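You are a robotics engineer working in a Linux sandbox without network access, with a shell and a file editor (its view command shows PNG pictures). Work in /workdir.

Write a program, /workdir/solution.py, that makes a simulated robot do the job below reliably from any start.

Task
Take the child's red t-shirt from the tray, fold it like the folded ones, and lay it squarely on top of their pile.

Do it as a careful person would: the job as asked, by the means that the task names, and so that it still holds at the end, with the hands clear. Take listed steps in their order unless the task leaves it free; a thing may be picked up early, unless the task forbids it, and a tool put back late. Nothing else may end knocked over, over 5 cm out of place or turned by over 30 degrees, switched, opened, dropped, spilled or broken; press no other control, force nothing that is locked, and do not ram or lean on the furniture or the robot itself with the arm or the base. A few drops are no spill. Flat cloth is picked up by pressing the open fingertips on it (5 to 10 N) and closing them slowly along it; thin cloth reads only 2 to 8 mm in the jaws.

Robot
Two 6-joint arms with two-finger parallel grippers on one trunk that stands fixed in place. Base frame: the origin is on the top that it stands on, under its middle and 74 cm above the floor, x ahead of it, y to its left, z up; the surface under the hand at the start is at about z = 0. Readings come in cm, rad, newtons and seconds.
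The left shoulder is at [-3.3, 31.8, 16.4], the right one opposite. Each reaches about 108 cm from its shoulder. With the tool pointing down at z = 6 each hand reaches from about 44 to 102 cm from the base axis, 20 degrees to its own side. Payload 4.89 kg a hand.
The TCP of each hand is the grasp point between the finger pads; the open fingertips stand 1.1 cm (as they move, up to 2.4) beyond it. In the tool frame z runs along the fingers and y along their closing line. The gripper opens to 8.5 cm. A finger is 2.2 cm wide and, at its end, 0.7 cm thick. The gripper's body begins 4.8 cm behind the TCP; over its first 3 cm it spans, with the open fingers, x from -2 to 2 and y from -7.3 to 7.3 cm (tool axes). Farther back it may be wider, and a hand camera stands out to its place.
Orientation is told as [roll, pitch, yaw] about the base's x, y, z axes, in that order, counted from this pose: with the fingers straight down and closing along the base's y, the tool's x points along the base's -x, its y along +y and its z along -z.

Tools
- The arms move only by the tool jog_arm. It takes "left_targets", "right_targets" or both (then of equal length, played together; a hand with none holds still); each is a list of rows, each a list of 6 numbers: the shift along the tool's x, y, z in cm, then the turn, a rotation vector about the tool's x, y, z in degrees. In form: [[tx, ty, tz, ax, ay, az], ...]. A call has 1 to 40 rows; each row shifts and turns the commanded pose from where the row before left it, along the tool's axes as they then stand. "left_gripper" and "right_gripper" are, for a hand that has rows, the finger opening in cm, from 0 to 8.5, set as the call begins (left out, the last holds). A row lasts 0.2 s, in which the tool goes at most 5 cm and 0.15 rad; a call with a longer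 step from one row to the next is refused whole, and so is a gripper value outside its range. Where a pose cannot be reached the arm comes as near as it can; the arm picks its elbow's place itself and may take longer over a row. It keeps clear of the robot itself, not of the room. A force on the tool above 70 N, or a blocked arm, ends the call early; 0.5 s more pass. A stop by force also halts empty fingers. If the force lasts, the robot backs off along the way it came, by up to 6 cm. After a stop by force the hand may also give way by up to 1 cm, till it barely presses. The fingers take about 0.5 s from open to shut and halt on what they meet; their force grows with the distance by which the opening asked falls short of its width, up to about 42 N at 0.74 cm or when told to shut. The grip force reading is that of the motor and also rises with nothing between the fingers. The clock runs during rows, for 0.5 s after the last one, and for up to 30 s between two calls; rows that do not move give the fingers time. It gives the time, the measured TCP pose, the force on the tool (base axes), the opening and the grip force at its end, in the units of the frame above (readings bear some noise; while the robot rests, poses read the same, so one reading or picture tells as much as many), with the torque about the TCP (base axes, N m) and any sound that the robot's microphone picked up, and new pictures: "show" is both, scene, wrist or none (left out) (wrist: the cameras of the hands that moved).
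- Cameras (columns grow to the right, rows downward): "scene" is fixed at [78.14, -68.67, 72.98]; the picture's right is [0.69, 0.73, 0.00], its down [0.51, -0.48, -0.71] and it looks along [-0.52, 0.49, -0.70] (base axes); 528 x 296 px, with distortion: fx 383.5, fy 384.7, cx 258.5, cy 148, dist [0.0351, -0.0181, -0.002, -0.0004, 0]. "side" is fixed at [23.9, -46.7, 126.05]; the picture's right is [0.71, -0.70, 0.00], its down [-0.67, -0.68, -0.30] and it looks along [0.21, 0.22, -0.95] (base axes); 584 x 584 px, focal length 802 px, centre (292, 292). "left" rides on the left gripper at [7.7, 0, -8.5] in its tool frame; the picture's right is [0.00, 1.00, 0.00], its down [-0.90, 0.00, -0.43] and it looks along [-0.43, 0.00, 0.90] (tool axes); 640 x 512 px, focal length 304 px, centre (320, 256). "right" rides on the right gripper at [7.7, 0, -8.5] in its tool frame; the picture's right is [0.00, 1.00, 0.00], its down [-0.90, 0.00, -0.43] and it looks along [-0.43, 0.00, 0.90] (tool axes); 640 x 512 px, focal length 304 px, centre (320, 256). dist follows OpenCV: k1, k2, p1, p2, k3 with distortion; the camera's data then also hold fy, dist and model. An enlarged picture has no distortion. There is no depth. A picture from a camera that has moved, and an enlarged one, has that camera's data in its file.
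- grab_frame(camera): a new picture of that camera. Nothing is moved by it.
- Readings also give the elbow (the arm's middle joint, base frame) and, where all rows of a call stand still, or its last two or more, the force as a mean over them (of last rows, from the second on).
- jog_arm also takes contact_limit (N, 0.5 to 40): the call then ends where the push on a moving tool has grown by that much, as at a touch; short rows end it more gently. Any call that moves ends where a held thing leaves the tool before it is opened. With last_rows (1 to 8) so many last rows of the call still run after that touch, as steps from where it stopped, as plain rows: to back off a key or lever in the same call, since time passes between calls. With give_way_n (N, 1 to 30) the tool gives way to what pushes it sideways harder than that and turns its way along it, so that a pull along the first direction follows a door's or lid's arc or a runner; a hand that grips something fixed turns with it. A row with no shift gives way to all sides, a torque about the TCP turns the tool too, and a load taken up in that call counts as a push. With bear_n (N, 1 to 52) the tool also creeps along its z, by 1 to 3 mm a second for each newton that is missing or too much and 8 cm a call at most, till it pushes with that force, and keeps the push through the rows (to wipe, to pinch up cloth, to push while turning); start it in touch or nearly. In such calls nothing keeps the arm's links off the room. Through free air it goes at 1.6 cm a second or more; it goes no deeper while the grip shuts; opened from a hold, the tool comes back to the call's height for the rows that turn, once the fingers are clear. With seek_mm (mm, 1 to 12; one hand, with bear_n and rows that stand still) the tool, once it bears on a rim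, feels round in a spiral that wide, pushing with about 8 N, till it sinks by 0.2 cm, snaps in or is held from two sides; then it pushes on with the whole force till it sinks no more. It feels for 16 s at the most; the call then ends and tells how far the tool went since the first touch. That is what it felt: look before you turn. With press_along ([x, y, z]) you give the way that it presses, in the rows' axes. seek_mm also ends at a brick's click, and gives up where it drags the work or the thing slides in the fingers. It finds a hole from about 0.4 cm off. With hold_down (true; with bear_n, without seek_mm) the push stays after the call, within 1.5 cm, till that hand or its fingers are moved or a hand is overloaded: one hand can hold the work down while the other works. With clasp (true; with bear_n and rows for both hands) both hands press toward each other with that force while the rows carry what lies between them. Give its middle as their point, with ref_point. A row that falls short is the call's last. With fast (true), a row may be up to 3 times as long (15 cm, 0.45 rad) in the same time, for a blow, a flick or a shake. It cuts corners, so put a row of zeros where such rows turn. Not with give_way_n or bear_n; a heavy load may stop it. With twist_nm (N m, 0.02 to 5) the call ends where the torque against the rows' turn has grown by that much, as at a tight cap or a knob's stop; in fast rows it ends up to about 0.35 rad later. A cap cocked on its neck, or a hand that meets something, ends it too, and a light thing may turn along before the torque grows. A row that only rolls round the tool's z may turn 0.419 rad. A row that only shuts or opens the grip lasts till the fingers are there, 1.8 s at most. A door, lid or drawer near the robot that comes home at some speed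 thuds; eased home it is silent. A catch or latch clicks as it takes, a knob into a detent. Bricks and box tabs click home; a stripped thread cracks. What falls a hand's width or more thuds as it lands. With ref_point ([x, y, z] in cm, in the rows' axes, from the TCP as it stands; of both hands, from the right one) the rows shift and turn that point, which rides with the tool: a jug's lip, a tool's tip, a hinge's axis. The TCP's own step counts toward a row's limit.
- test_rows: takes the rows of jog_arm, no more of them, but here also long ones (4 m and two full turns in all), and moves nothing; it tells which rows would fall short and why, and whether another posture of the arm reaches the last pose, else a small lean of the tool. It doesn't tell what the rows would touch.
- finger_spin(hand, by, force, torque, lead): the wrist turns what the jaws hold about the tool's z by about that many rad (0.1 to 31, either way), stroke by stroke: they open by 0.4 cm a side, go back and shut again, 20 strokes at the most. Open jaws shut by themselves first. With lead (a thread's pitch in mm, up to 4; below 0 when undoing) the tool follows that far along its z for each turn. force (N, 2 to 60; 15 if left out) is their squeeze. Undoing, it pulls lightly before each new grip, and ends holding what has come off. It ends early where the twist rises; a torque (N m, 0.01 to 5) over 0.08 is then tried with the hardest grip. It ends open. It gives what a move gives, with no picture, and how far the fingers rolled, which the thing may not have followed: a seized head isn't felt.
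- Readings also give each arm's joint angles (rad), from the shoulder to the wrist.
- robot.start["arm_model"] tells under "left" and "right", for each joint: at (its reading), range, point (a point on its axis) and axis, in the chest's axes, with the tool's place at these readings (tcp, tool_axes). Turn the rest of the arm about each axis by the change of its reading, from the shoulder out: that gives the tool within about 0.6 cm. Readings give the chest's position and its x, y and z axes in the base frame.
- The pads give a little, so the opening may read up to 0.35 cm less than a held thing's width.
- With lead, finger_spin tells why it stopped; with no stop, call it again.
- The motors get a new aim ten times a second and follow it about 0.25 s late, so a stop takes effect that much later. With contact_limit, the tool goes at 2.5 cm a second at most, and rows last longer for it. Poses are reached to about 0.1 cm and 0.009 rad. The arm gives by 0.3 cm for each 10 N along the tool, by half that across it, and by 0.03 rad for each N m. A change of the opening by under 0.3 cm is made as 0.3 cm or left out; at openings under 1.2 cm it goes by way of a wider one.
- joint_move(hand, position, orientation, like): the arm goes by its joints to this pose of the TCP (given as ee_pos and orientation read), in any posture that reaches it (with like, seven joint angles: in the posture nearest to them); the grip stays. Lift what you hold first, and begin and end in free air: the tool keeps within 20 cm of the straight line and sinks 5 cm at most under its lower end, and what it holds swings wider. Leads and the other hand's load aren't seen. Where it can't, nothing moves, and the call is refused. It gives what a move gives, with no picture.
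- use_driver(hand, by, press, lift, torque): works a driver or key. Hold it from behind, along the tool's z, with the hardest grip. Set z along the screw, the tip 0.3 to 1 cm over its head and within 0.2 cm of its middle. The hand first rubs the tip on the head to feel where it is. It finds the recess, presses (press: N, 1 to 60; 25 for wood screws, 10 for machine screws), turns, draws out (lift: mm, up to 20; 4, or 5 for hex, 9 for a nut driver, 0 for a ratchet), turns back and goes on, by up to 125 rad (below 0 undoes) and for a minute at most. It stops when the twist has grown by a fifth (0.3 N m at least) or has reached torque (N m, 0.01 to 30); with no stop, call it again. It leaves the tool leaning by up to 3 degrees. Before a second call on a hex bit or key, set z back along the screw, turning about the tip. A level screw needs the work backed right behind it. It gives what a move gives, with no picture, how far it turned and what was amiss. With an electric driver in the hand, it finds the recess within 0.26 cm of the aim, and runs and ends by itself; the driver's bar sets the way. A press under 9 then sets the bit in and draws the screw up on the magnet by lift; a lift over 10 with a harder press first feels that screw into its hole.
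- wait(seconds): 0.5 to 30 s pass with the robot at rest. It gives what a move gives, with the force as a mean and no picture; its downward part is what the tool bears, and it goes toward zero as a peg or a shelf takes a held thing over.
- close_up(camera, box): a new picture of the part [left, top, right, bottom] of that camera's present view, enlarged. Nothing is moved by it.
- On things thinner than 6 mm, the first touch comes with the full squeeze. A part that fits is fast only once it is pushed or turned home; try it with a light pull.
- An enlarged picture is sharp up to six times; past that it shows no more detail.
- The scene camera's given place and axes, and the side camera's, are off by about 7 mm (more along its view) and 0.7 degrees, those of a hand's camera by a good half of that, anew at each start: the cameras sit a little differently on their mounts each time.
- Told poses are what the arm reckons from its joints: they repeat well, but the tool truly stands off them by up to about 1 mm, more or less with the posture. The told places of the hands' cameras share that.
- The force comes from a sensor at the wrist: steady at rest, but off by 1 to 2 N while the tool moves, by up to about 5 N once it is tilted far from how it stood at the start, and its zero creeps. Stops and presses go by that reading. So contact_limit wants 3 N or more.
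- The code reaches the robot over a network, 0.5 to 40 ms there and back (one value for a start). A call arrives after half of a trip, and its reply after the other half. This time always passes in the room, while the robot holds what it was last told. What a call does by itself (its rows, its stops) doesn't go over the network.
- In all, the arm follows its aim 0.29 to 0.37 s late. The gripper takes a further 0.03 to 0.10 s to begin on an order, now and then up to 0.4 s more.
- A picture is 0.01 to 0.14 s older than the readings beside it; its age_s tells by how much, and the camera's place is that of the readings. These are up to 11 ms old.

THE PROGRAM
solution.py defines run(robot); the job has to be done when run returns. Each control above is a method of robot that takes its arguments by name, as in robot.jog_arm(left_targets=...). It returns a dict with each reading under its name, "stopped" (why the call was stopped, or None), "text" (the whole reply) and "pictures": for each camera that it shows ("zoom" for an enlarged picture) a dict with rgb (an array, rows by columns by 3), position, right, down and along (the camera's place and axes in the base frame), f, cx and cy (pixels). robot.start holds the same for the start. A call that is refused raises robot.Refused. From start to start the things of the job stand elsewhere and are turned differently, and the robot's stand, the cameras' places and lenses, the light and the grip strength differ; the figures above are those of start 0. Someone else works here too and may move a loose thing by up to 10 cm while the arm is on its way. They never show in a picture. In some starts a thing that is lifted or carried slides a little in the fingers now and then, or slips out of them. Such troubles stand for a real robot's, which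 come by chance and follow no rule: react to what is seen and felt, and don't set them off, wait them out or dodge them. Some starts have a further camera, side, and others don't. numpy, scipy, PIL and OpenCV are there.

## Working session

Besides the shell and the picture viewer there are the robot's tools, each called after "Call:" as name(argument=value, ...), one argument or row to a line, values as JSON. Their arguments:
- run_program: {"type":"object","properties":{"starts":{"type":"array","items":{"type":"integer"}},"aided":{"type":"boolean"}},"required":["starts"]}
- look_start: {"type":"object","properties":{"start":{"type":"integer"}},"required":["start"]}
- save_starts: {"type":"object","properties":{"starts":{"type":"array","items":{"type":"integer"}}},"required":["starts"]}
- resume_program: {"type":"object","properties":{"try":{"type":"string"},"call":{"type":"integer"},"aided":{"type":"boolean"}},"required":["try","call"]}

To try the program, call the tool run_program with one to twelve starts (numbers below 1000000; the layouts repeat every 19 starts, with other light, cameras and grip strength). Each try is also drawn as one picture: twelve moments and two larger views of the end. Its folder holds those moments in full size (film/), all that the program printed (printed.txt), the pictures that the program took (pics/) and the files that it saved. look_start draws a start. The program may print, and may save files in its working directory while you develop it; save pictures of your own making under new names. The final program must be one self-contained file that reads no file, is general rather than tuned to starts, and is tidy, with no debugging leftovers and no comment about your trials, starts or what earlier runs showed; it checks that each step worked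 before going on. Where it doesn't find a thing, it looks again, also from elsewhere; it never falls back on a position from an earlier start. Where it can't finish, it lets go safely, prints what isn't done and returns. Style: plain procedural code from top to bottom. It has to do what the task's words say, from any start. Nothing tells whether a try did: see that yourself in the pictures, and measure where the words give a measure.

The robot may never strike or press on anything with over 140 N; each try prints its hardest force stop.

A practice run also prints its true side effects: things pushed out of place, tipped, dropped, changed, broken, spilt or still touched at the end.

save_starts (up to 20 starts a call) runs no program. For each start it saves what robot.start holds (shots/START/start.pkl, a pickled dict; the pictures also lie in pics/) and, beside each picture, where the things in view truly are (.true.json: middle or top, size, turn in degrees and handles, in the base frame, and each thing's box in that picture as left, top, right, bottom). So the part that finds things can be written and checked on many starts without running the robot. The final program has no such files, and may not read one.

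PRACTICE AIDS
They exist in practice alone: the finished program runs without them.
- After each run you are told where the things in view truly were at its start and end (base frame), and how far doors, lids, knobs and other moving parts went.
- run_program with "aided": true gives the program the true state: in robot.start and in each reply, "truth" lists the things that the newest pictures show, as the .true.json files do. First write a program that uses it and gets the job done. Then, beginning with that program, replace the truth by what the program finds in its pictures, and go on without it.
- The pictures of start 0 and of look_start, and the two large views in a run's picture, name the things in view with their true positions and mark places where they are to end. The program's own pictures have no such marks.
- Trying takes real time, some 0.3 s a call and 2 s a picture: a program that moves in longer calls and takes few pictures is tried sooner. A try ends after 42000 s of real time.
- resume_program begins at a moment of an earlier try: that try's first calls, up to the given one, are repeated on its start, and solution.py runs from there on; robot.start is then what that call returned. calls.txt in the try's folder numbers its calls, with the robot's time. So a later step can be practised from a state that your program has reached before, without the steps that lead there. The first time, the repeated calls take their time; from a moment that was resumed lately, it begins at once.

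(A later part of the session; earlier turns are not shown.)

```bash
cd /workdir; cat dev/final.sh; dev/final.sh; wc -l solution.py dev/p*.py; ls runs | tail -15
```

```text
#!/bin/bash
# final.sh: the parts without their DEV lines -> solution.py
cd /workdir; cat dev/p1_*.py dev/p2_*.py dev/p3_*.py dev/p35_*.py dev/p4_*.py dev/p5_*.py | grep -v "# DEV" > solution.py; python -m py_compile solution.py && wc -l solution.py
python dev/lint.py solution.py
1727 solution.py
unused top: set()
  1727 solution.py
   337 dev/p1_arms.py
   102 dev/p2_look.py
   144 dev/p35_shirt.py
   150 dev/p3_find.py
   525 dev/p4_plan.py
   497 dev/p5_steps.py
    16 dev/pic.py
    25 dev/plan_view.py
    12 dev/pre.py
  3535 total
041_start691
041_start692
041_start694
041_start695
041_start696
041_start700
042_start705
042_start708
042_start709
042_start712
042_start714
042_start716
042_start719
042_start720
042_start721
```

```bash
cd /workdir; cat dev/p5_steps.py | head -420
```

```text
# ---------------------------------------------------------------- letting go, and getting over a setback

def opening(hand):
    return world["reading"][hand + "_opening"]


def holding(hands):
    return all(opening(hand) > 0.05 for hand in hands)


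def haul(paths, step):
    """Move hands that hold cloth, and note their trail. An arm that is held up at one place goes on to the next."""
    for tries_left in (3, 2, 1, 0):
        try:
            follow(paths, step)
        except Setback:
            if world["reading"]["stopped"] or not tries_left:
                raise
        finally:
            offsets = sum(length(np.array([tcp for tcp, _ in path]) - pose(hand)[0]) for hand, path in paths.items())
            done = offsets.argmin() + 1
            for hand, path in paths.items():
                world["trail"].setdefault(hand, []).extend(path[:done])
        paths = {hand: path[done:] for hand, path in paths.items()}
        if not any(paths.values()):
            break
    if not holding(paths):
        raise Setback("the cloth slipped from the fingers")


def let_go(hands, grip):
    """Open the jaws this far and draw the hands back from the cloth, aside where they need the room."""
    stay(hands, 1, grip)
    drifts, goals, ways = raised(square(0, 6, 2.0).reshape(-1, 2), 0), {}, {}
    for hand in HANDS:
        tcp, axes = pose(hand)
        goals[hand] = tcp + (drifts + (3 * UP - 8 * axes[:, 2]) * (tcp[2] < 25) if hand in hands else np.zeros((1, 3)))
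        ways[hand] = joints_for(hand, tcp + np.linspace(0.25, 1, 4)[:, None, None] * (goals[hand] - tcp), axes)
    left, right = np.broadcast_arrays(ways["left"][:, :, None], ways["right"][:, None])
    costs = (crowding(clearance("left", left, right)) + crowding(clearance("right", right, left))).sum(0)
    costs += 0.5 * np.add.outer(*(length(drifts[:len(goals[hand])]) ** 2 for hand in HANDS))
    best = dict(zip(HANDS, np.unravel_index(costs.argmin(), costs.shape)))
    world.update(trail={}, keep_off=KEEP_OFF)
    follow({hand: [(goals[hand][best[hand]], pose(hand)[1])] for hand in hands}, 3)


def put_back():
    """Take whatever the hands hold back the way that it came, and let go of it there."""
    if any(holding([hand]) for hand in world["trail"]):
        with contextlib.suppress(Setback, world["robot"].Refused):
            haul({hand: [(tcp + UP, axes) for tcp, axes in path[::-1]] for hand, path in world["trail"].items()}, 3)
    with contextlib.suppress(Setback, world["robot"].Refused):
        let_go(HANDS, 4)


@contextlib.contextmanager
def second_chance():
    """After a setback within this, the job goes on with empty hands. An arm that was held up then keeps wider."""
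    try:
        yield
    except (Setback, world["robot"].Refused) as setback:
        world["setbacks"] += 1
        if world["setbacks"] > MOST_SETBACKS:
            raise
        print(f"Trying again, because {setback}.")
        put_back()
        world["keep_off"] += 0.7 * ("did not get" in str(setback))


# ---------------------------------------------------------------- seeing where things are

def look(places, avoid=()):
    """Take a picture of these places, but not from those to avoid."""
    while True:
        with second_chance():
            hand, goals = viewpoint(places, avoid)
            travel(goals)
            return take_picture(hand)


def survey():
    """Look round for the table, first ahead and then behind. Gives the places of the shirt and the pile."""
    views = [look(disc(np.array([42, -32]), 34))]
    for middle in np.array([(42, 32), (-36, 36), (-30, -10), (-36, -45), (70, 0)]):
        views.append(look(disc(middle, 34)))
        world["table"] = find_table(views)
        red, yellow = find_patch(views, "red", 2), find_patch(views, "yellow", PILE_HEIGHT)
        if yellow is None and "pile" in world:
            yellow = world["pile"]["middle"]
        if red is not None and yellow is not None and (len(views) > 3 or min(red[0], yellow[0]) > 10):
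            return red, yellow
    raise Setback("the shirt or the pile is not to be found")


def see_pile(seed):
    """Note where the pile is now."""
    eyes = []
    for _ in range(3):
        view = look(disc(seed, 20), eyes)
        pile = find_pile(view)
        print("   pile", pile and (pile["middle"].round(1), pile["size"], round(np.degrees(heading(pile["along"])), 1)))  # DEV
        if pile and np.abs(pile["size"] - FOLDED).max() < 2:
            world["pile"] = pile
            return
        eyes.append(view["eye"])
        seed = find_patch([view], "yellow", PILE_HEIGHT)
        seed = survey()[1] if seed is None else seed
    raise Setback("the pile is not to be seen as a whole")


def see_board(guesses):
    """Note where the board is now, and with it the pile. It should lie about one of these frames."""
    eyes = []
    for likely in guesses * 2:
        view = look(disc(likely["middle"], 21), eyes)
        fit, board = max((find_board(view, guess) for guess in guesses), key=lambda found: found[0])
        if fit > 0.42:
            world.update(board=board, pile=dict(board, size=world["pile"]["size"]))
            return
        eyes.append(view["eye"])
    raise Setback("the pile's board is not to be seen")


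def see_shirt(places, z=0.5):
    """The shirt, which should lie about these places. It is looked at from elsewhere till all of it shows."""
    eyes, best = [], None
    for _ in range(5):
        view = look(places, eyes)
        shirt = find_shirt(view, z)
        if shirt is None:
            places = disc(survey()[0], 25)
            continue
        if best is None or shirt["clear"].mean() > best["clear"].mean():
            best = dict(shirt, view=view)
        if best["clear"].mean() > 0.98 - 0.05 * len(eyes):
            return best
        eyes.append(view["eye"])
        places = surroundings(shirt, 4)
    raise Setback("the shirt is not to be seen as a whole")


def surroundings(shirt, margin):
    """Some places round the shirt, and its middle."""
    ring = [extreme(shirt["outline"], out) + margin * out for out in direction(np.arange(20) * np.pi / 10)]
    return np.array(ring + [shirt["cells"].mean(0)])


def unmoved(hand, shirt, place):
    """Whether the hand's camera shows the shirt's outline round this place as it was."""
    now = find_shirt(take_picture(hand), shirt["z"])
    near = now and now["outline"][now["clear"] & (length(now["outline"] - place) < 12)]
    if near is None or len(near) < 20:
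        return False
    print("   hover", hand, len(near), np.percentile(cKDTree(shirt["outline"]).query(near)[0], [25, 50, 75]).round(1))  # DEV
    return np.median(cKDTree(shirt["outline"]).query(near)[0]) < 1.3


# ---------------------------------------------------------------- handling cloth

def clear_grip(grip, inward, most):
    """The grip, moved inward by so much at most, away from the tray's rim, the board and the table's edge."""
    places = grip + np.arange(0, most + 0.1, 0.5)[:, None] * unit(inward)
    room = np.maximum(free_depth(places), depth_in_tray(places) - 1.5)
    return places[np.minimum(room, 3).argmax()]


def pinch(ways, shirt, grip):
    """Bring the hands down at the start of their ways and pinch up the cloth.

    If the shirt seems to have moved meanwhile, it has to be looked at anew; that look is then trusted.
    """
    travel({hand: ways[hand][0] if hand in ways else PARKED for hand in HANDS})
    moved_away = not any(unmoved(hand, shirt, tool_pose(hand, way[PINCH])[0][:2]) for hand, way in ways.items())
    world["doubt"] = moved_away and not world["doubt"]
    if world["doubt"]:
        raise Setback("the shirt is not where it was")
    follow(poses(ways, slice(1, PINCH)), 4.2, grip)
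    for hand, path in poses(ways, slice(PINCH, PINCH + 1)).items():
        follow({hand: path}, contact_limit=5)
    stay(ways, 2, bear_n=6)
    stay(ways, 1, 0, bear_n=6)
    print("   pinch", [(hand, opening(hand), np.round(pose(hand)[0], 1).tolist(), round(np.degrees(np.arccos(min(1, -pose(hand)[1][2, 2]))))) for hand in ways])  # DEV
    if not holding(ways):
        raise Setback("the pinch missed the cloth")
    world["trail"] = {hand: [pose(hand)] for hand in ways}


def haul_apart(ways, step):
    """Haul the shirt with both hands, which part by degrees and no farther than the cloth between them lets them."""
    (left, left_axes), (right, right_axes) = (tool_pose(hand, ways[hand][PINCH + 1:]) for hand in HANDS)
    apart = left - right + FINGERTIP * (left_axes - right_axes)[..., 2]
    allowed, first = length(apart[0]), 0
    while first < len(apart):
        pull = np.subtract(world["reading"]["right_force"], world["reading"]["left_force"]) / 2
        taut = first > 0 and dot(pull, unit(apart[first - 1])) > 9
        print("   apart", round(allowed, 1), dot(pull, unit(apart[first - 1])).round(1))  # DEV
        allowed += -2.5 if taut else 3.5
        wider = np.flatnonzero(length(apart[first:]) > allowed)
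        part = slice(first, len(apart) if taut or not wider.size else first + wider[0] + 1)
        excess = unit(apart) * np.clip(length(apart) - allowed, 0, None)[:, None] / 2
        haul({"left": list(zip(left - excess, left_axes))[part],
              "right": list(zip(right + excess, right_axes))[part]}, step)
        first = part.stop


# ---------------------------------------------------------------- spreading and folding

def make_pass(shirt, kind, grips, side, last_resort):
    """Take the shirt up by two places and lay it down in a stroke. Gives it anew, and the site if it got there.

    If both hands cannot get at it, one hand fetches it to a better place, as a last resort.
    """
    span = max(length(grips[0] - grips[1]) + 1, BODY[1] - 5) if kind == "hem" else STROKES[kind]["span"]
    middle = shirt["cells"][length(shirt["cells"] - shirt["cells"].mean(0)).argmin()]
    laid = False
    with second_chance():
        planned = plan_pass(kind, grips, span, side) or last_resort and plan_fetch(middle)
        if not planned:
            raise Setback("the hands have no way to spread the shirt from where it lies")
        ways, site = planned
        print("pass", kind, side, grips.round(1).tolist(), site["kind"], site.get("side", 0) * site.get("order", 0), site["middle"], round(np.degrees(heading(site["along"]))), "area", shirt["area"])  # DEV
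        pinch(ways, shirt, 4)
        if len(ways) == 2:
            haul_apart(ways, 4.6)
        else:
            haul(poses(ways, slice(PINCH + 1, None)), 3)
        laid = True
        let_go(ways, 3)
    if laid:
        stroke = STROKES[site["kind"] or "sleeves"]
        covered = np.array(stroke["body"] + stroke["sleeves"] + [(0, span / 2 + 2)])
        return see_shirt(from_frame(site, np.r_[covered, covered * (1, -1)])), site
    shirt = see_shirt(surroundings(shirt, 6), shirt["z"])
    if depth_in_tray(shirt["cells"].mean(0)) > 0:
        world["tray"] = find_tray(shirt["view"], shirt["cells"].mean(0)) or world["tray"]
    return shirt, None


def spread_shirt(shirt):
    """Lay the shirt flat on its face. Gives the shirt and the frame of its body.

    Hanging by its sleeves shakes it out and settles which face is up; a stroke by the hem then smooths it.
    As long as no hem shows, one pair of corners after another is tried. After a failure the grips go
    farther in, and after several to other places.
    """
    last, side, hem_passes, guesses, failures = {"kind": None}, 1, 0, 0, 0
    for _ in range(24):
        body = find_body(shirt) if last["kind"] in ("hem", None) else None
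        flat = body and lies_flat(shirt, body, 0.5 * max(hem_passes - 1, 0))
        if flat and not shows_front(shirt, body):
            return shirt, centred(shirt, body)
        hem = find_hem(shirt)
        if failures >= 3:
            kind, side, grips = "sleeves", 0, np.array([tip_of(shirt, sign * direction(failures)) for sign in (1, -1)])
        elif flat or body and hem_passes >= 3:
            outline = to_frame(body, shirt["outline"])
            kind, side = "sleeves", -1 if flat else 1
            grips = from_frame(body, [side_grip(outline, -1, "sleeve"), side_grip(outline, 1, "sleeve")])
        elif last["kind"] == "relay":
            kind, grips = "sleeves", far_ends(shirt, last["side"] * leftward(last["along"]))
        elif hem is not None and hem_passes < 3:
            kind, side, grips = "hem", 1, corners_toward(shirt, hem)
        elif last["kind"] and guesses < 2:
            grips = corners_toward(shirt, leftward(last["along"]) if guesses else -last["along"])
            kind, side, guesses = "hem" if length(grips[0] - grips[1]) < BODY[1] else "sleeves", 1, guesses + 1
        else:
            kind, side, guesses = "sleeves", 1, 0
            grips = np.array(sorted(far_ends(shirt), key=lambda end: length(end - SHOULDER["left"][:2])))
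        middle, area = shirt["cells"].mean(0), shirt["area"]
        if failures or depth_in_tray(middle) < 5:
            grips = grips + 1.5 * (failures > 1) * unit(middle - grips)
            grips = np.array([clear_grip(grip, middle - grip, 5) for grip in grips])
        shirt, site = make_pass(shirt, kind, grips, side, failures >= 3)
        failures = 0 if site else failures + 1
        if site:
            last, hem_passes = site, hem_passes + 1 if kind == "hem" and hem is not None else 0
        elif shirt["area"] < 0.8 * area:
            last, hem_passes = {"kind": None}, 0
    raise Setback("the shirt would not lie flat")


def fold(shirt, along, grip, goal, end_height, allowance=0, half=0):
    """Pinch the shirt at the grip, or with both hands this far to its sides, and lay that place on the goal.

    Where that is too awkward, the shirt, whose hem lies this way, is only pulled to a better place.
    A thick pinch has used up cloth, so the way is shortened by the allowance for each cm in the jaws.
    """
    cost, ways = plan_fold(grip, goal, end_height, half)
    print("fold", grip.round(1), goal.round(1), ways and list(ways), round(cost, 1))  # DEV
    pull = plan_pull(shirt, along, cost, lambda shift: plan_fold(grip + shift, goal + shift, end_height, half)[0])
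    ways = pull or ways
    if ways is None:
        raise Setback("the hands have no way for the next fold")
    before, after = (4, 2.5) if len(ways) == 1 else (4.5, 4)
    pinch(ways, shirt, before)
    paths = poses(ways, slice(PINCH + 1, None))
    for hand, path in paths.items():
        extra = raised(allowance * (0.28 - min(opening(hand), 0.5)) * unit(goal - grip), 0)
        paths[hand] = [(tcp + share * extra, axes) for (tcp, axes), share in zip(path, np.linspace(0, 1, len(path)))]
    haul(paths, 3)
    let_go(ways, after)


def fold_sides(shirt, body):
    """Fold each side in, its sleeve first, to the width of the pile. Gives the shirt and the frame of its body.

    The second side makes up for half of what the first one is off. The shoulders widen again in the carry.
    """
    half = world["pile"]["size"][1] / 2
    flat = to_frame(body, shirt["outline"])
    for side, part in itertools.product((1, -1), ("sleeve", "hem")):
        v, u = to_frame(body, shirt["outline"]).T
        near, wanted = (v > 30, half - 0.75) if part == "hem" else (v < 18, half - 1.25)
        lack = np.clip(wanted - np.percentile(u[near & (u > half / 2)], 60), -2, 1) if side < 0 else 0
        crease = wanted + 0.6 + lack / 2
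        v, u = side_grip(flat, side, part)
        goal = v - 1.5 * (part == "hem"), 2 * side * crease - u
        for attempt in range(5):
            outline, middle = to_frame(body, shirt["outline"]), shirt["cells"].mean(0)
            end, target = from_frame(body, [side_grip(outline, side, part), goal])
            grip = clear_grip(end, target - end, 1.5 + attempt)
            with second_chance():
                fold(shirt, body["along"], grip, target + end - grip, *((1.2, 0) if part == "hem" else (1.8, 13)))
            shirt = see_shirt(surroundings(shirt, 2))
            body = dict(body, middle=body["middle"] + shirt["cells"].mean(0) - middle)
            body = track(body, outline[side * outline[:, 1] < 3], shirt["outline"])
            v, u = to_frame(body, shirt["outline"]).T
            print("   sides", side, part, round(crease, 1), widths(body, shirt))  # DEV
            if (side * u[v > 30 if part == "hem" else v < 18]).max() < half + 2.2:
                break
        else:
            raise OutOfShape(f"a {part} would not stay folded in")
    return shirt, body


def neat_box(shirt, along, slack):
    """The box of the folded shirt, which has to be square and, but for the slack, of the size of those on the pile."""
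    box = bundle_box(shirt, along)
    frames = [frame((0, 0), direction(heading(box["along"]) + turn)) for turn in np.linspace(-0.1, 0.1, 9)]
    size = min((np.ptp(to_frame(each, shirt["outline"]), axis=0) for each in frames), key=np.prod)
    print("   neat?", size.round(1), round(shirt["area"] / size.prod(), 3))  # DEV
    if np.abs(size - world["pile"]["size"]).max() > TOLERANCE + slack or shirt["area"] < 0.8 * size.prod():
        raise OutOfShape("the folded shirt is not shaped like the others")
    return box


def fold_collar_over(shirt, along):
    """Take both shoulders of the shirt, whose hem lies this way, over to the hem. Gives the shirt and its box."""
    for _ in range(4):
        strip = turned(shirt_box(shirt), along)
        v, u = to_frame(strip, shirt["outline"]).T
        top = u[v < v.min() + 5]
        middle, half = (top.min() + top.max()) / 2, np.ptp(top) / 2 - 1.5
        if half < FOLDED[1] / 4:
            raise OutOfShape("the shoulders do not lie flat")
        grip = max(v[np.abs(u - middle - side * half) < 0.6].min() for side in (1, -1)) + 1.2
        crease = v.min() + world["pile"]["size"][0] - 0.3
        with second_chance():
            fold(shirt, along, *from_frame(strip, [(grip, middle), (2 * crease - grip, 0)]), 2.4, half=half)
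        shirt = see_shirt(surroundings(shirt, 2), 1.2)
        if np.ptp(shirt["outline"] @ along) < FOLDED[0] + 8:
            return shirt, neat_box(shirt, -along, 0)
    raise OutOfShape("the collar would not stay folded over")


# ---------------------------------------------------------------- onto the pile

def drag(ways):
    """Press the shut fingers on the board and, if they have met it, take them along their way."""
    (hand, path), = poses(ways).items()
    travel({hand: ways[hand][0], OTHER[hand]: PARKED})
    follow({hand: path[1:PINCH]}, 4, 0)
    (tcp, axes), stroke = path[PINCH], path[PINCH + 1:]
    press = {"bear_n": BOARD_PRESS, "press_along": (-axes[2]).tolist()}
    follow({hand: [(tcp - 0.6 * UP, axes)]}, contact_limit=4)
    stay([hand], 2, **press)
    rise = pose(hand)[0][2] - tcp[2]
    print("   press", hand, (pose(hand)[0] - tcp).round(2), world["reading"][hand + "_force"])  # DEV
    if abs(rise) < 0.5:
        follow({hand: [(tcp + rise * UP, axes) for tcp, axes in stroke]}, 2, **press)
        print("   slid", (pose(hand)[0] - stroke[-1][0]).round(2), world["reading"][hand + "_force"])  # DEV
    let_go([hand], 0)


def slide_board(goal, bundle=None):
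    """Drag the pile's board toward the goal, stroke by stroke. Where the bundle bars the way, a stroke aims wide."""
    misses = []
    for _ in range(16):
        board = world["board"]
        print("   slide", (goal["middle"] - board["middle"]).round(1), np.degrees(angle_between(board, goal)).round(1))  # DEV
        stroke = way_left(board, goal, bundle) > 2.2 and plan_drag(board, goal, bundle, misses)
        if stroke is None and bundle and misfit(board, goal) > 5:
            wide = dict(goal, middle=goal["middle"] + 12 * unit(board["middle"] - bundle["middle"]))
            stroke = plan_drag(board, wide, bundle, misses)
        if not stroke:
            return
        ways, frames, place = stroke
        with second_chance():
            drag(ways)
        see_board([frames[-1], frames[len(frames) // 2], board])
        print("      expected", frames[-1]["middle"].round(1), np.degrees(heading(frames[-1]["along"])).round(1))  # DEV
        if misfit(world["board"], board) < 0.3 * misfit(frames[-1], board):
            misses.append(place)


def put_on_pile(shirt, box):
    """Take the bundle up by the corners of its fold and lay it on the pile, till its edges match the pile's."""
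    for _ in range(4):
        pile = world["pile"]
        ways = plan_carry(box, pile)[1]
        if ways is None:
            raise Setback("the hands have no way to the pile")
        print("carry", round(plan_carry(box, pile)[0], 1), box["size"].round(1))  # DEV
        with second_chance():
            pinch(ways, shirt, 5)
            haul(poses(ways, slice(PINCH + 1, None)), 2.5)
            box, world["trail"] = pile, {}
            outward = raised(2 * pile["along"], 0)
```

```bash
cd /workdir; sed -n 420,500p dev/p5_steps.py; cat dev/p35_shirt.py
```

```text
            outward = raised(2 * pile["along"], 0)
            follow({hand: [(pose(hand)[0] + outward, pose(hand)[1])] for hand in HANDS}, 1.2, grip=5)
            let_go(HANDS, 5)
        shirt = see_shirt(disc(box["middle"], 20), 1.2 + ground(box["middle"]))
        if box is pile and find_patch([shirt["view"]], "yellow", PILE_HEIGHT) is not None:
            see_board([pile])
        print("   result", widths(world["pile"], shirt))  # DEV
        box, local = neat_box(shirt, box["along"], 0.3), to_frame(world["pile"], shirt["outline"])
        off = np.abs([-local.min(0), local.max(0)] - pile["size"] / 2).max()
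        if off < TOLERANCE:
            long, wide = np.ptp(local, axis=0)
            print(f"The shirt lies on the pile, {long:.1f} by {wide:.1f} cm and within {off:.1f} cm of its edges.")
            return
    raise Setback("it would not stay square with the others")


def deliver(shirt, box):
    """Get the bundle onto the pile. If the pile's board has to come out for that, it goes back in any case."""
    see_pile(world["pile"]["middle"])
    goal = plan_delivery(box, world["pile"])[1]
    if goal is world["pile"]:
        put_on_pile(shirt, box)
        return
    see_board([world["pile"]])
    home = world["board"]
    try:
        slide_board(goal, box)
        see_pile(world["board"]["middle"])
        put_on_pile(shirt, box)
    finally:
        if world["trail"]:
            put_back()
        slide_board(home)
    if misfit(world["board"], home) > 4.5:
        raise Setback("the pile's board would not slide back to its place")


# ---------------------------------------------------------------- the job

def fold_and_stack(shirt):
    """Do the job's steps in turn, and from the beginning again if the shirt gets out of shape."""
    for tries_left in (2, 1, 0):
        try:
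            world["undone"] = "spreading the shirt, folding it and laying it on the pile"
            shirt, body = spread_shirt(shirt)
            world["undone"] = "folding the shirt and laying it on the pile"
            shirt, body = fold_sides(shirt, body)
            shirt, box = fold_collar_over(shirt, body["along"])
            world["undone"] = "laying the shirt neatly on the pile"
            deliver(shirt, box)
            return
        except OutOfShape as setback:
            if not tries_left:
                raise
            print(f"Starting over, because {setback}.")
            red = survey()[0]
            shirt = see_shirt(disc(red, 25), 1.0 + ground(red))


def run(robot):
    dev_start(robot)  # DEV
    world.clear()
    world.update(robot=robot, reading=robot.start, offsets=dict.fromkeys(HANDS, np.zeros(3)), keep_off=KEEP_OFF,
                 setbacks=0, doubt=False, trail={}, sites={}, undone="the whole job")
    world["reach"] = {hand: map_reach(hand) for hand in HANDS}
    try:
        for hand in HANDS:
            with second_chance():
                calibrate(hand)
        red, yellow = survey()
        see_pile(yellow)
        shirt = see_shirt(disc(red, 20), 1.0)
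        world["tray"] = find_tray(shirt["view"], shirt["cells"].mean(0))
        fold_and_stack(shirt)
    except (Setback, robot.Refused, ValueError, IndexError) as setback:
        import traceback; print(traceback.format_exc())  # DEV
        put_back()
        print(f"Not done: {world['undone']}, because {setback}.")


# ---------------------------------------------------------------- finding the shirt

def find_shirt(view, z):
    """The shirt's cells, its outline and which of the outline is in sight; None if it is not there."""
    seed = find_patch([view], "red", z)
    if seed is None:
        return None
    places = square(seed, 48, 0.25)
    red, light = sample(view, "red", places, z) > RED, sample(view, "light", places, z)
    depth = depth_in(world["table"], places)
    red &= (depth > 0) | (depth > -5) & (light > np.median(light[red & (depth > 0)]) - 0.5)
    labels, _ = ndimage.label(ndimage.binary_opening(red, iterations=2))
    mask = ndimage.binary_fill_holes(labels == 1 + np.bincount(labels.ravel(), minlength=2)[1:].argmax())
    if not mask.any():
        return None
    cells, outline = places[mask], places[mask & ~ndimage.binary_erosion(mask)]
    clear = shown(view, outline + unit(outline - cells.mean(0)), z)
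    return {"cells": cells, "outline": outline, "clear": clear, "places": places, "mask": mask, "z": z,
            "area": mask.sum() * 0.25 ** 2, "hand": view["hand"]}


def shirt_box(shirt):
    """The rectangle that the shirt fills best."""
    return fit_box(shirt["places"][::2, ::2], 2.0 * shirt["mask"][::2, ::2] - 1, shirt["cells"].mean(0), 0.5)


def extreme(places, toward):
    return places[(places @ toward).argmax()]


def tip_of(shirt, toward, radius=2.5):
    """The middle of the cloth that lies farthest out in a direction."""
    reach = shirt["cells"] @ toward
    end = extreme(shirt["cells"], toward)
    return shirt["cells"][(reach > reach.max() - radius) & (length(shirt["cells"] - end) < 3 * radius)].mean(0)


def far_ends(shirt, across=None):
    """The shirt's two ends in about this direction, or else in that of its greatest length."""
    if across is None:
        directions = direction(np.radians(np.arange(180)))
        across = directions[np.ptp(shirt["outline"] @ directions.T, axis=0).argmax()]
    for _ in range(3):
        ends = np.array([tip_of(shirt, across), tip_of(shirt, -across)])
        across = unit(ends[0] - ends[1])
    return ends


def find_hem(shirt):
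    """The direction in which the shirt's hem lies flat, with both its corners; None if it does not."""
    depth = 0.25 * (ndimage.distance_transform_edt(shirt["mask"]) - ndimage.distance_transform_edt(~shirt["mask"]))
    best = 0.9, None
    for angle, half in itertools.product(np.radians(np.arange(0, 360, 6)), (13, 15, 17)):
        edge = subdivide([(-14, -half - 1), (4, -half), (4, half), (-14, half + 1)], (9, 15, 9))
        inward = 2 * leftward(unit(np.gradient(edge, axis=0)))
        bands = from_frame(frame((0, 0), direction(angle)), [edge + inward, edge - inward])
        cells = (shirt["cells"][::37, None, None] + bands - shirt["places"][0, 0]) / 0.25
        cloth = ndimage.map_coordinates(depth.clip(-1, 1), np.moveaxis(cells, -1, 0), order=0, mode="nearest")
        fit = (cloth[:, 0] - cloth[:, 1]).mean(1).max() / 2
        if fit > best[0] and shirt["area"] > BODY.prod() / 2:
            best = fit, direction(angle)
    print("   hem?", best)  # DEV
    return best[1]


def corners_toward(shirt, down):
    """Places just inside the two corners that lie in this direction, the left one first."""
    return np.array([extreme(shirt["outline"], down + 0.6 * out) - 1.8 * down - 1.2 * out
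                     for out in (leftward(down), -leftward(down))])


def find_body(shirt):
    """The frame of a shirt that is spread out, from its collar toward its hem; None if it is not spread out."""
    box = shirt_box(shirt)
    box = turned(box, box["axes"][box["size"].argmax()])
    if np.abs(box["size"] - BODY + (2.5, 0)).max() > 6:
        return None
    v, u = to_frame(box, shirt["cells"]).T
    box = turned(box, -box["along"] * np.sign(v[np.abs(u) > box["size"][1] / 2].sum() or 1))
    v = to_frame(box, shirt["outline"])[:, 0]
    return frame(from_frame(box, (v.min(), 0)), box["along"], (np.ptp(v), box["size"][1]))


def centred(shirt, body):
    """The frame of the body, set on the line from the middle of the collar to the middle of the hem."""
    v = to_frame(body, shirt["cells"])[:, 0]
    collar, hem = shirt["cells"][v < 4].mean(0), shirt["cells"][v > body["size"][0] - 8].mean(0)
    return frame(collar - to_frame(body, collar)[0] * unit(hem - collar), hem - collar, body["size"])


def bundle_box(shirt, along):
    """The box of the folded shirt, which points about this way from its collar to its fold."""
    box = turned(shirt_box(shirt), along)
    collar, crease = to_frame(box, shirt["outline"])[:, 0].min(), box["size"][0] / 2
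    print("   box", round(crease - collar, 1), box["size"][1], widths(box, shirt))  # DEV
    return frame(from_frame(box, ((collar + crease) / 2, 0)), box["along"], (crease - collar, box["size"][1]))


def side_grip(outline, side, part):
    """The place just inside a sleeve's end or a corner of the hem, in the frame of the body."""
    outline = outline[side * outline[:, 1] > 0]
    if part == "hem":
        v = extreme(outline, (1, side))[0] - 2.5
        return np.array([v, outline[np.abs(outline[:, 0] - v) < 0.5, 1].mean() - 0.9 * side])
    outline = outline[outline[:, 0] < 21]
    end = extreme(outline, (0, side))
    return end + 1.8 * unit(outline[length(outline - end) < 4.5].mean(0) - end)


def lies_flat(shirt, body, slack):
    """Whether the body has its full size and its corners, and both sleeves show, give or take the slack."""
    v, u = to_frame(body, shirt["outline"]).T
    out = np.abs(u) - body["size"][1] / 2
    sleeves = [out[(side * u > 0) & (v < 20)].max(initial=0) for side in (1, -1)]
    corners = [(out + v - body["size"][0])[side * u > 0].max() for side in (1, -1)]
    print("   flat?", body["size"].round(1), np.round(sleeves, 1), np.round(corners, 1), np.abs(out[(v > 22) & (v < body["size"][0] - 5)]).max().round(1), shirt["area"])  # DEV
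    return (np.all(np.abs(body["size"] - BODY) < 2.5 + slack) and min(sleeves) > 2 - slack and min(corners) > -5 - slack
            and np.abs(out[(v > 22) & (v < body["size"][0] - 5)]).max() < 2 + slack)


def shows_front(shirt, body):
    """Whether the deep neckline of the shirt's front is to be seen below the collar."""
    view = take_picture(shirt["hand"], raised(from_frame(body, (7, 0)), 0.5))
    grid = square(np.array([7.0, 0.0]), 7, 0.2)
    lines = seams(view, from_frame(body, grid + 0.1 * grid[..., 1:] ** 2 * (-1, 0)), 0.5)[:, 20:-20].mean(1)
    v = grid[:, 0, 0]
    print("   neck", (1000 * lines[::2]).astype(int).tolist())  # DEV
    return lines[(v > 6) & (v < 9)].max() > 1.6 * lines[v > 9.5].max()


def track(body, known, outline):
    """The frame, moved so that the known places in it lie on the outline again."""
    tree = cKDTree(outline)
    for _ in range(40):
        placed = from_frame(body, known)
        distances, nearest = tree.query(placed)
        good = distances <= np.percentile(distances, 85)
        old, new = placed[good], outline[nearest[good]]
        turn = np.angle(np.vdot((old - old.mean(0)) @ (1, 1j), (new - new.mean(0)) @ (1, 1j)))
        middle = from_frame(frame(new.mean(0), direction(turn)), body["middle"] - old.mean(0))
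        body = frame(middle, direction(heading(body["along"]) + turn), body["size"])
    return body
```

```bash
cd /workdir; grep -n "sides\|fold \|neat\|Trying\|pinch" runs/042_start721/printed.txt | head -50; echo; grep -n "sides\|fold \|neat\|Trying" runs/042_start708/printed.txt | head -30; cat dev/x_log.py
```

```text
2:Trying again, because the hands have no way to spread the shirt from where it lies.
3:Trying again, because the left hand did not get where it was to go (out of reach).
4:Trying again, because the left hand did not get where it was to go (stopped in row 28 (right hand): the held thing left the tool; the commanded pose is now the measured one).
5:Trying again, because the cloth slipped from the fingers.
6:Trying again, because the left hand did not get where it was to go (out of reach).
7:Trying again, because the hands have no way to spread the shirt from where it lies.
8:Trying again, because the left hand did not get where it was to go (stopped in row 15 (right hand): the held thing left the tool; the commanded pose is now the measured one).
9:Trying again, because the hands have no way to spread the shirt from where it lies.
10:Trying again, because the hands have no way to spread the shirt from where it lies.
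11:Trying again, because the hands have no way to spread the shirt from where it lies.

2:Trying again, because the cloth slipped from the fingers.
3:Trying again, because the cloth slipped from the fingers.
4:Trying again, because the hands have no way to spread the shirt from where it lies.


def widths(F, shirt):
    q = to_frame(F, shirt["outline"]); lo, hi = q[:, 0].min(), q[:, 0].max(); o = []
    for v in lo + (hi - lo) * np.array([.1, .25, .4, .55, .7, .85, .95]):
        k = abs(q[:, 0] - v) < .4
        if k.any(): o.append('%.1f/%.1f' % (q[k, 1].min(), q[k, 1].max()))
    return ' '.join(o) + ' v %.1f %.1f' % (lo, hi)


def dev_start(robot):
    import builtins, time, pickle, glob, os
    log = open('log.txt', 'w', buffering=1); t0 = time.time()
    def say(*a):
        builtins.print('%5.1f %4d' % (world.get("reading", {}).get("time_s", 0), time.time() - t0), *a, file=log)
        if not str(a[0]).startswith((' ', 'pass', 'fold', 'carry')): builtins.print(*a)
    G = globals(); G['print'] = say
    real_take, real_jog, views = take_picture, jog, []
    def take(*a):
        v = real_take(*a); views.append({k: v[k] for k in ('eye', 'axes', 'lens', 'hand', 'q', 'other_q')})
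        pickle.dump(dict(views=views, **{k: world.get(k) for k in ('table', 'tray', 'pile')}), open('state.pkl', 'wb'))
        f = sorted(glob.glob('pics/*.png'))[-1:]
        if f and not a[1:]:
            os.makedirs('keep', exist_ok=True); cv2.imwrite('keep/' + f[0][5:-3] + 'jpg', cv2.imread(f[0]), [1, 93]); os.system('cp %sjson keep/' % f[0][:-3])
        return v
    def jog2(rows, grip=None, **o):
        s = real_jog(rows, grip, **o)
        if s and 'contact_limit' not in o: say('   STOP', s)
        if 'out of reach' in world['reading']['text']: say('   REACH', [l for l in world['reading']['text'].splitlines() if 'reach' in l], *[joints(h).round(3).tolist() for h in HANDS])
        return s
    G['take_picture'], G['jog'] = take, jog2
```

```bash
cd /workdir; grep "sides\|fold \|neat\|Trying\|pinch\|flat?\|box" runs/042_start721/log.txt | cut -c1-230 | head -32; echo; grep "sides\|fold \|neat\|Trying\|flat?\|box" runs/042_start708/log.txt | cut -c1-230 | head -14
```

```text
 97.1 1708    pinch [('left', 0.44, [68.0, -24.7, 3.0], 0), ('right', 0.36, [49.7, -16.1, 3.0], 15)]
154.7 2200    pinch [('left', 0.32, [32.8, -15.8, 2.6], 1), ('right', 0.32, [42.3, -41.0, 2.6], 0)]
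181.1 2406    flat? [43.9 32.5] [2.9 5.1] [-1.7 -2.3] 1.2 1378.3125
181.1 2408 fold [ 38.6 -11.1] [ 23.9 -19.4] ['left'] 1.0
196.4 2469    pinch [('left', 0.44, [38.6, -11.1, 2.8], 0)]
205.8 2566    sides 1 sleeve 8.8 -13.8/9.1 -20.1/8.6 -20.4/8.5 -16.0/8.7 -15.8/11.4 -15.5/14.7 -15.1/12.9 v 0.0 43.6
205.8 2567 fold [ 45.8 -32.8] [ 40.8 -37.2] ['left'] 4.3
215.5 2641    pinch [('left', 0.32, [45.9, -32.9, 2.6], 1)]
222.9 2711    sides 1 hem 9.3 -14.2/9.1 -20.5/8.7 -20.3/8.6 -15.9/8.8 -15.4/8.4 -15.0/9.0 -14.4/9.3 v 0.1 43.8
222.9 2711 fold [  5.4 -28.6] [ 25.  -16.4] ['left'] 18.1
235.1 2777    pinch [('left', 0.36, [5.0, -28.1, 2.8], 15)]
243.2 2867    sides -1 sleeve 8.6 -7.8/9.2 -8.2/8.7 -8.1/8.6 -8.8/8.7 -12.5/8.8 -15.0/9.5 -8.7/10.2 v 0.0 43.2
243.2 2868 fold [ 22.5 -44.9] [ 32.9 -42. ] ['right'] 75.8
262.1 2940    pinch [('right', 0.32, [36.7, -41.8, 2.6], 0)]
271.5 3009    sides -1 hem 8.9 -7.5/9.2 -7.8/8.7 -7.7/8.5 -9.0/8.6 -12.4/9.1 -14.7/10.7 -10.2/11.6 v 0.3 42.8
271.5 3009 fold [ 28.1 -52.5] [ 38.1 -50.1] ['right'] 6.1
280.7 3070    pinch [('right', 0.27, [28.3, -53.1, 2.7], 15)]
288.5 3156    sides -1 hem 8.9 -7.4/9.3 -7.9/8.8 -8.0/8.4 -8.4/8.5 -8.7/8.9 -9.4/10.5 -9.5/11.0 v 0.3 43.4
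288.5 3157 fold [ 21.6 -17.1] [ 42.4 -50.9] ['left', 'right'] 47.1
316.0 3369    pinch [('left', 0.36, [28.0, -13.2, 2.8], 15), ('right', 0.76, [16.3, -20.4, 2.9], 15)]
327.3 3535    box 22.5 18.0 -7.9/8.0 -7.7/8.2 -12.0/8.9 -11.3/8.8 -10.2/9.0 -8.7/9.0 -8.3/9.3 v -11.7 11.1
327.3 3535    neat? [22.8 21.2] 0.826
412.7 3956    pinch [('left', 0.8, [40.8, -32.2, 3.3], 15), ('right', 0.71, [28.4, -39.4, 3.4], 15)]
431.8 4331    box 22.5 20.0 -9.9/9.7 -9.5/10.1 -11.5/10.2 -11.6/9.9 -10.2/9.8 -8.7/9.6 -6.8/10.1 v -11.8 10.8
431.8 4331    neat? [22.5 22.8] 0.832
552.5 5203    pinch [('left', 0.61, [18.6, 31.3, 8.3], 30), ('right', 0.4, [14.9, 8.0, 7.5], 15)]
576.0 5585 Trying again, because the hands have no way to spread the shirt from where it lies.
629.4 6142    pinch [('left', 0.67, [37.8, -26.5, 2.8], 1), ('right', 0.61, [29.4, -39.1, 2.8], 30)]
641.7 6324 Trying again, because the left hand did not get where it was to go (out of reach).
711.6 7001    pinch [('left', 0.44, [35.0, -24.9, 2.7], 0), ('right', 0.44, [19.8, -40.4, 3.0], 30)]
788.4 7690    pinch [('left', 0.76, [55.7, -3.9, 2.9], 0), ('right', 0.44, [15.8, -10.1, 2.5], 0)]
835.1 8202    pinch [('left', 0.36, [30.0, -24.1, 2.6], 0), ('right', 0.23, [33.8, -36.6, 2.8], 30)]

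159.0 2530    flat? [43.8 32. ] [4.3 5. ] [-2.  -0.8] 0.8 1405.8125
159.0 2532 fold [21.3 -3.6] [ 31.1 -16. ] ['left'] 1.0
183.0 2701    sides 1 sleeve 8.9 -14.1/8.6 -20.2/8.4 -20.1/8.2 -15.7/8.4 -15.7/9.9 -15.9/13.3 -15.5/12.6 v -0.0 43.3
183.0 2701 fold [41.1  7.3] [47.3  1.4] ['left'] 1.2
199.3 2808    sides 1 hem 9.4 -14.1/8.6 -20.2/8.4 -20.2/8.3 -15.7/8.7 -15.7/8.9 -15.8/9.0 -15.2/9.0 v 0.1 43.5
199.3 2808 fold [ 42.4 -32.9] [ 29.1 -16.5] ['left'] 1.0
220.8 2977    sides -1 sleeve 8.9 -8.4/8.5 -9.1/8.4 -8.7/8.2 -8.9/8.6 -9.7/8.9 -10.7/9.1 -11.1/9.0 v -0.2 43.3
220.8 2977 fold [58.2 -8.7] [54.5 -4.6] ['left'] 1.3
236.8 3128    sides -1 hem 9.4 -8.4/8.4 -8.9/8.3 -8.7/8.3 -8.7/8.7 -8.1/8.9 -7.3/9.0 -6.7/8.9 v -0.2 43.4
236.8 3129 fold [ 22.3 -24.8] [53.4 -0.1] ['left', 'right'] 53.4
257.2 3248 fold [ 27.2 -20.9] [59.3  3. ] ['left', 'right'] 19.9
288.0 3534    box 22.4 19.5 -8.9/8.2 -9.4/9.5 -10.3/9.8 -11.1/10.0 -11.7/9.8 -9.2/9.5 -9.2/9.3 v -11.7 11.2
288.0 3534    neat? [23.  21.5] 0.856
341.3 4157    box 21.3 21.0 -9.8/10.2 -10.3/11.0 -10.6/10.9 -10.9/10.6 -10.7/9.9 -8.9/9.3 -8.9/9.1 v -11.0 10.6
```

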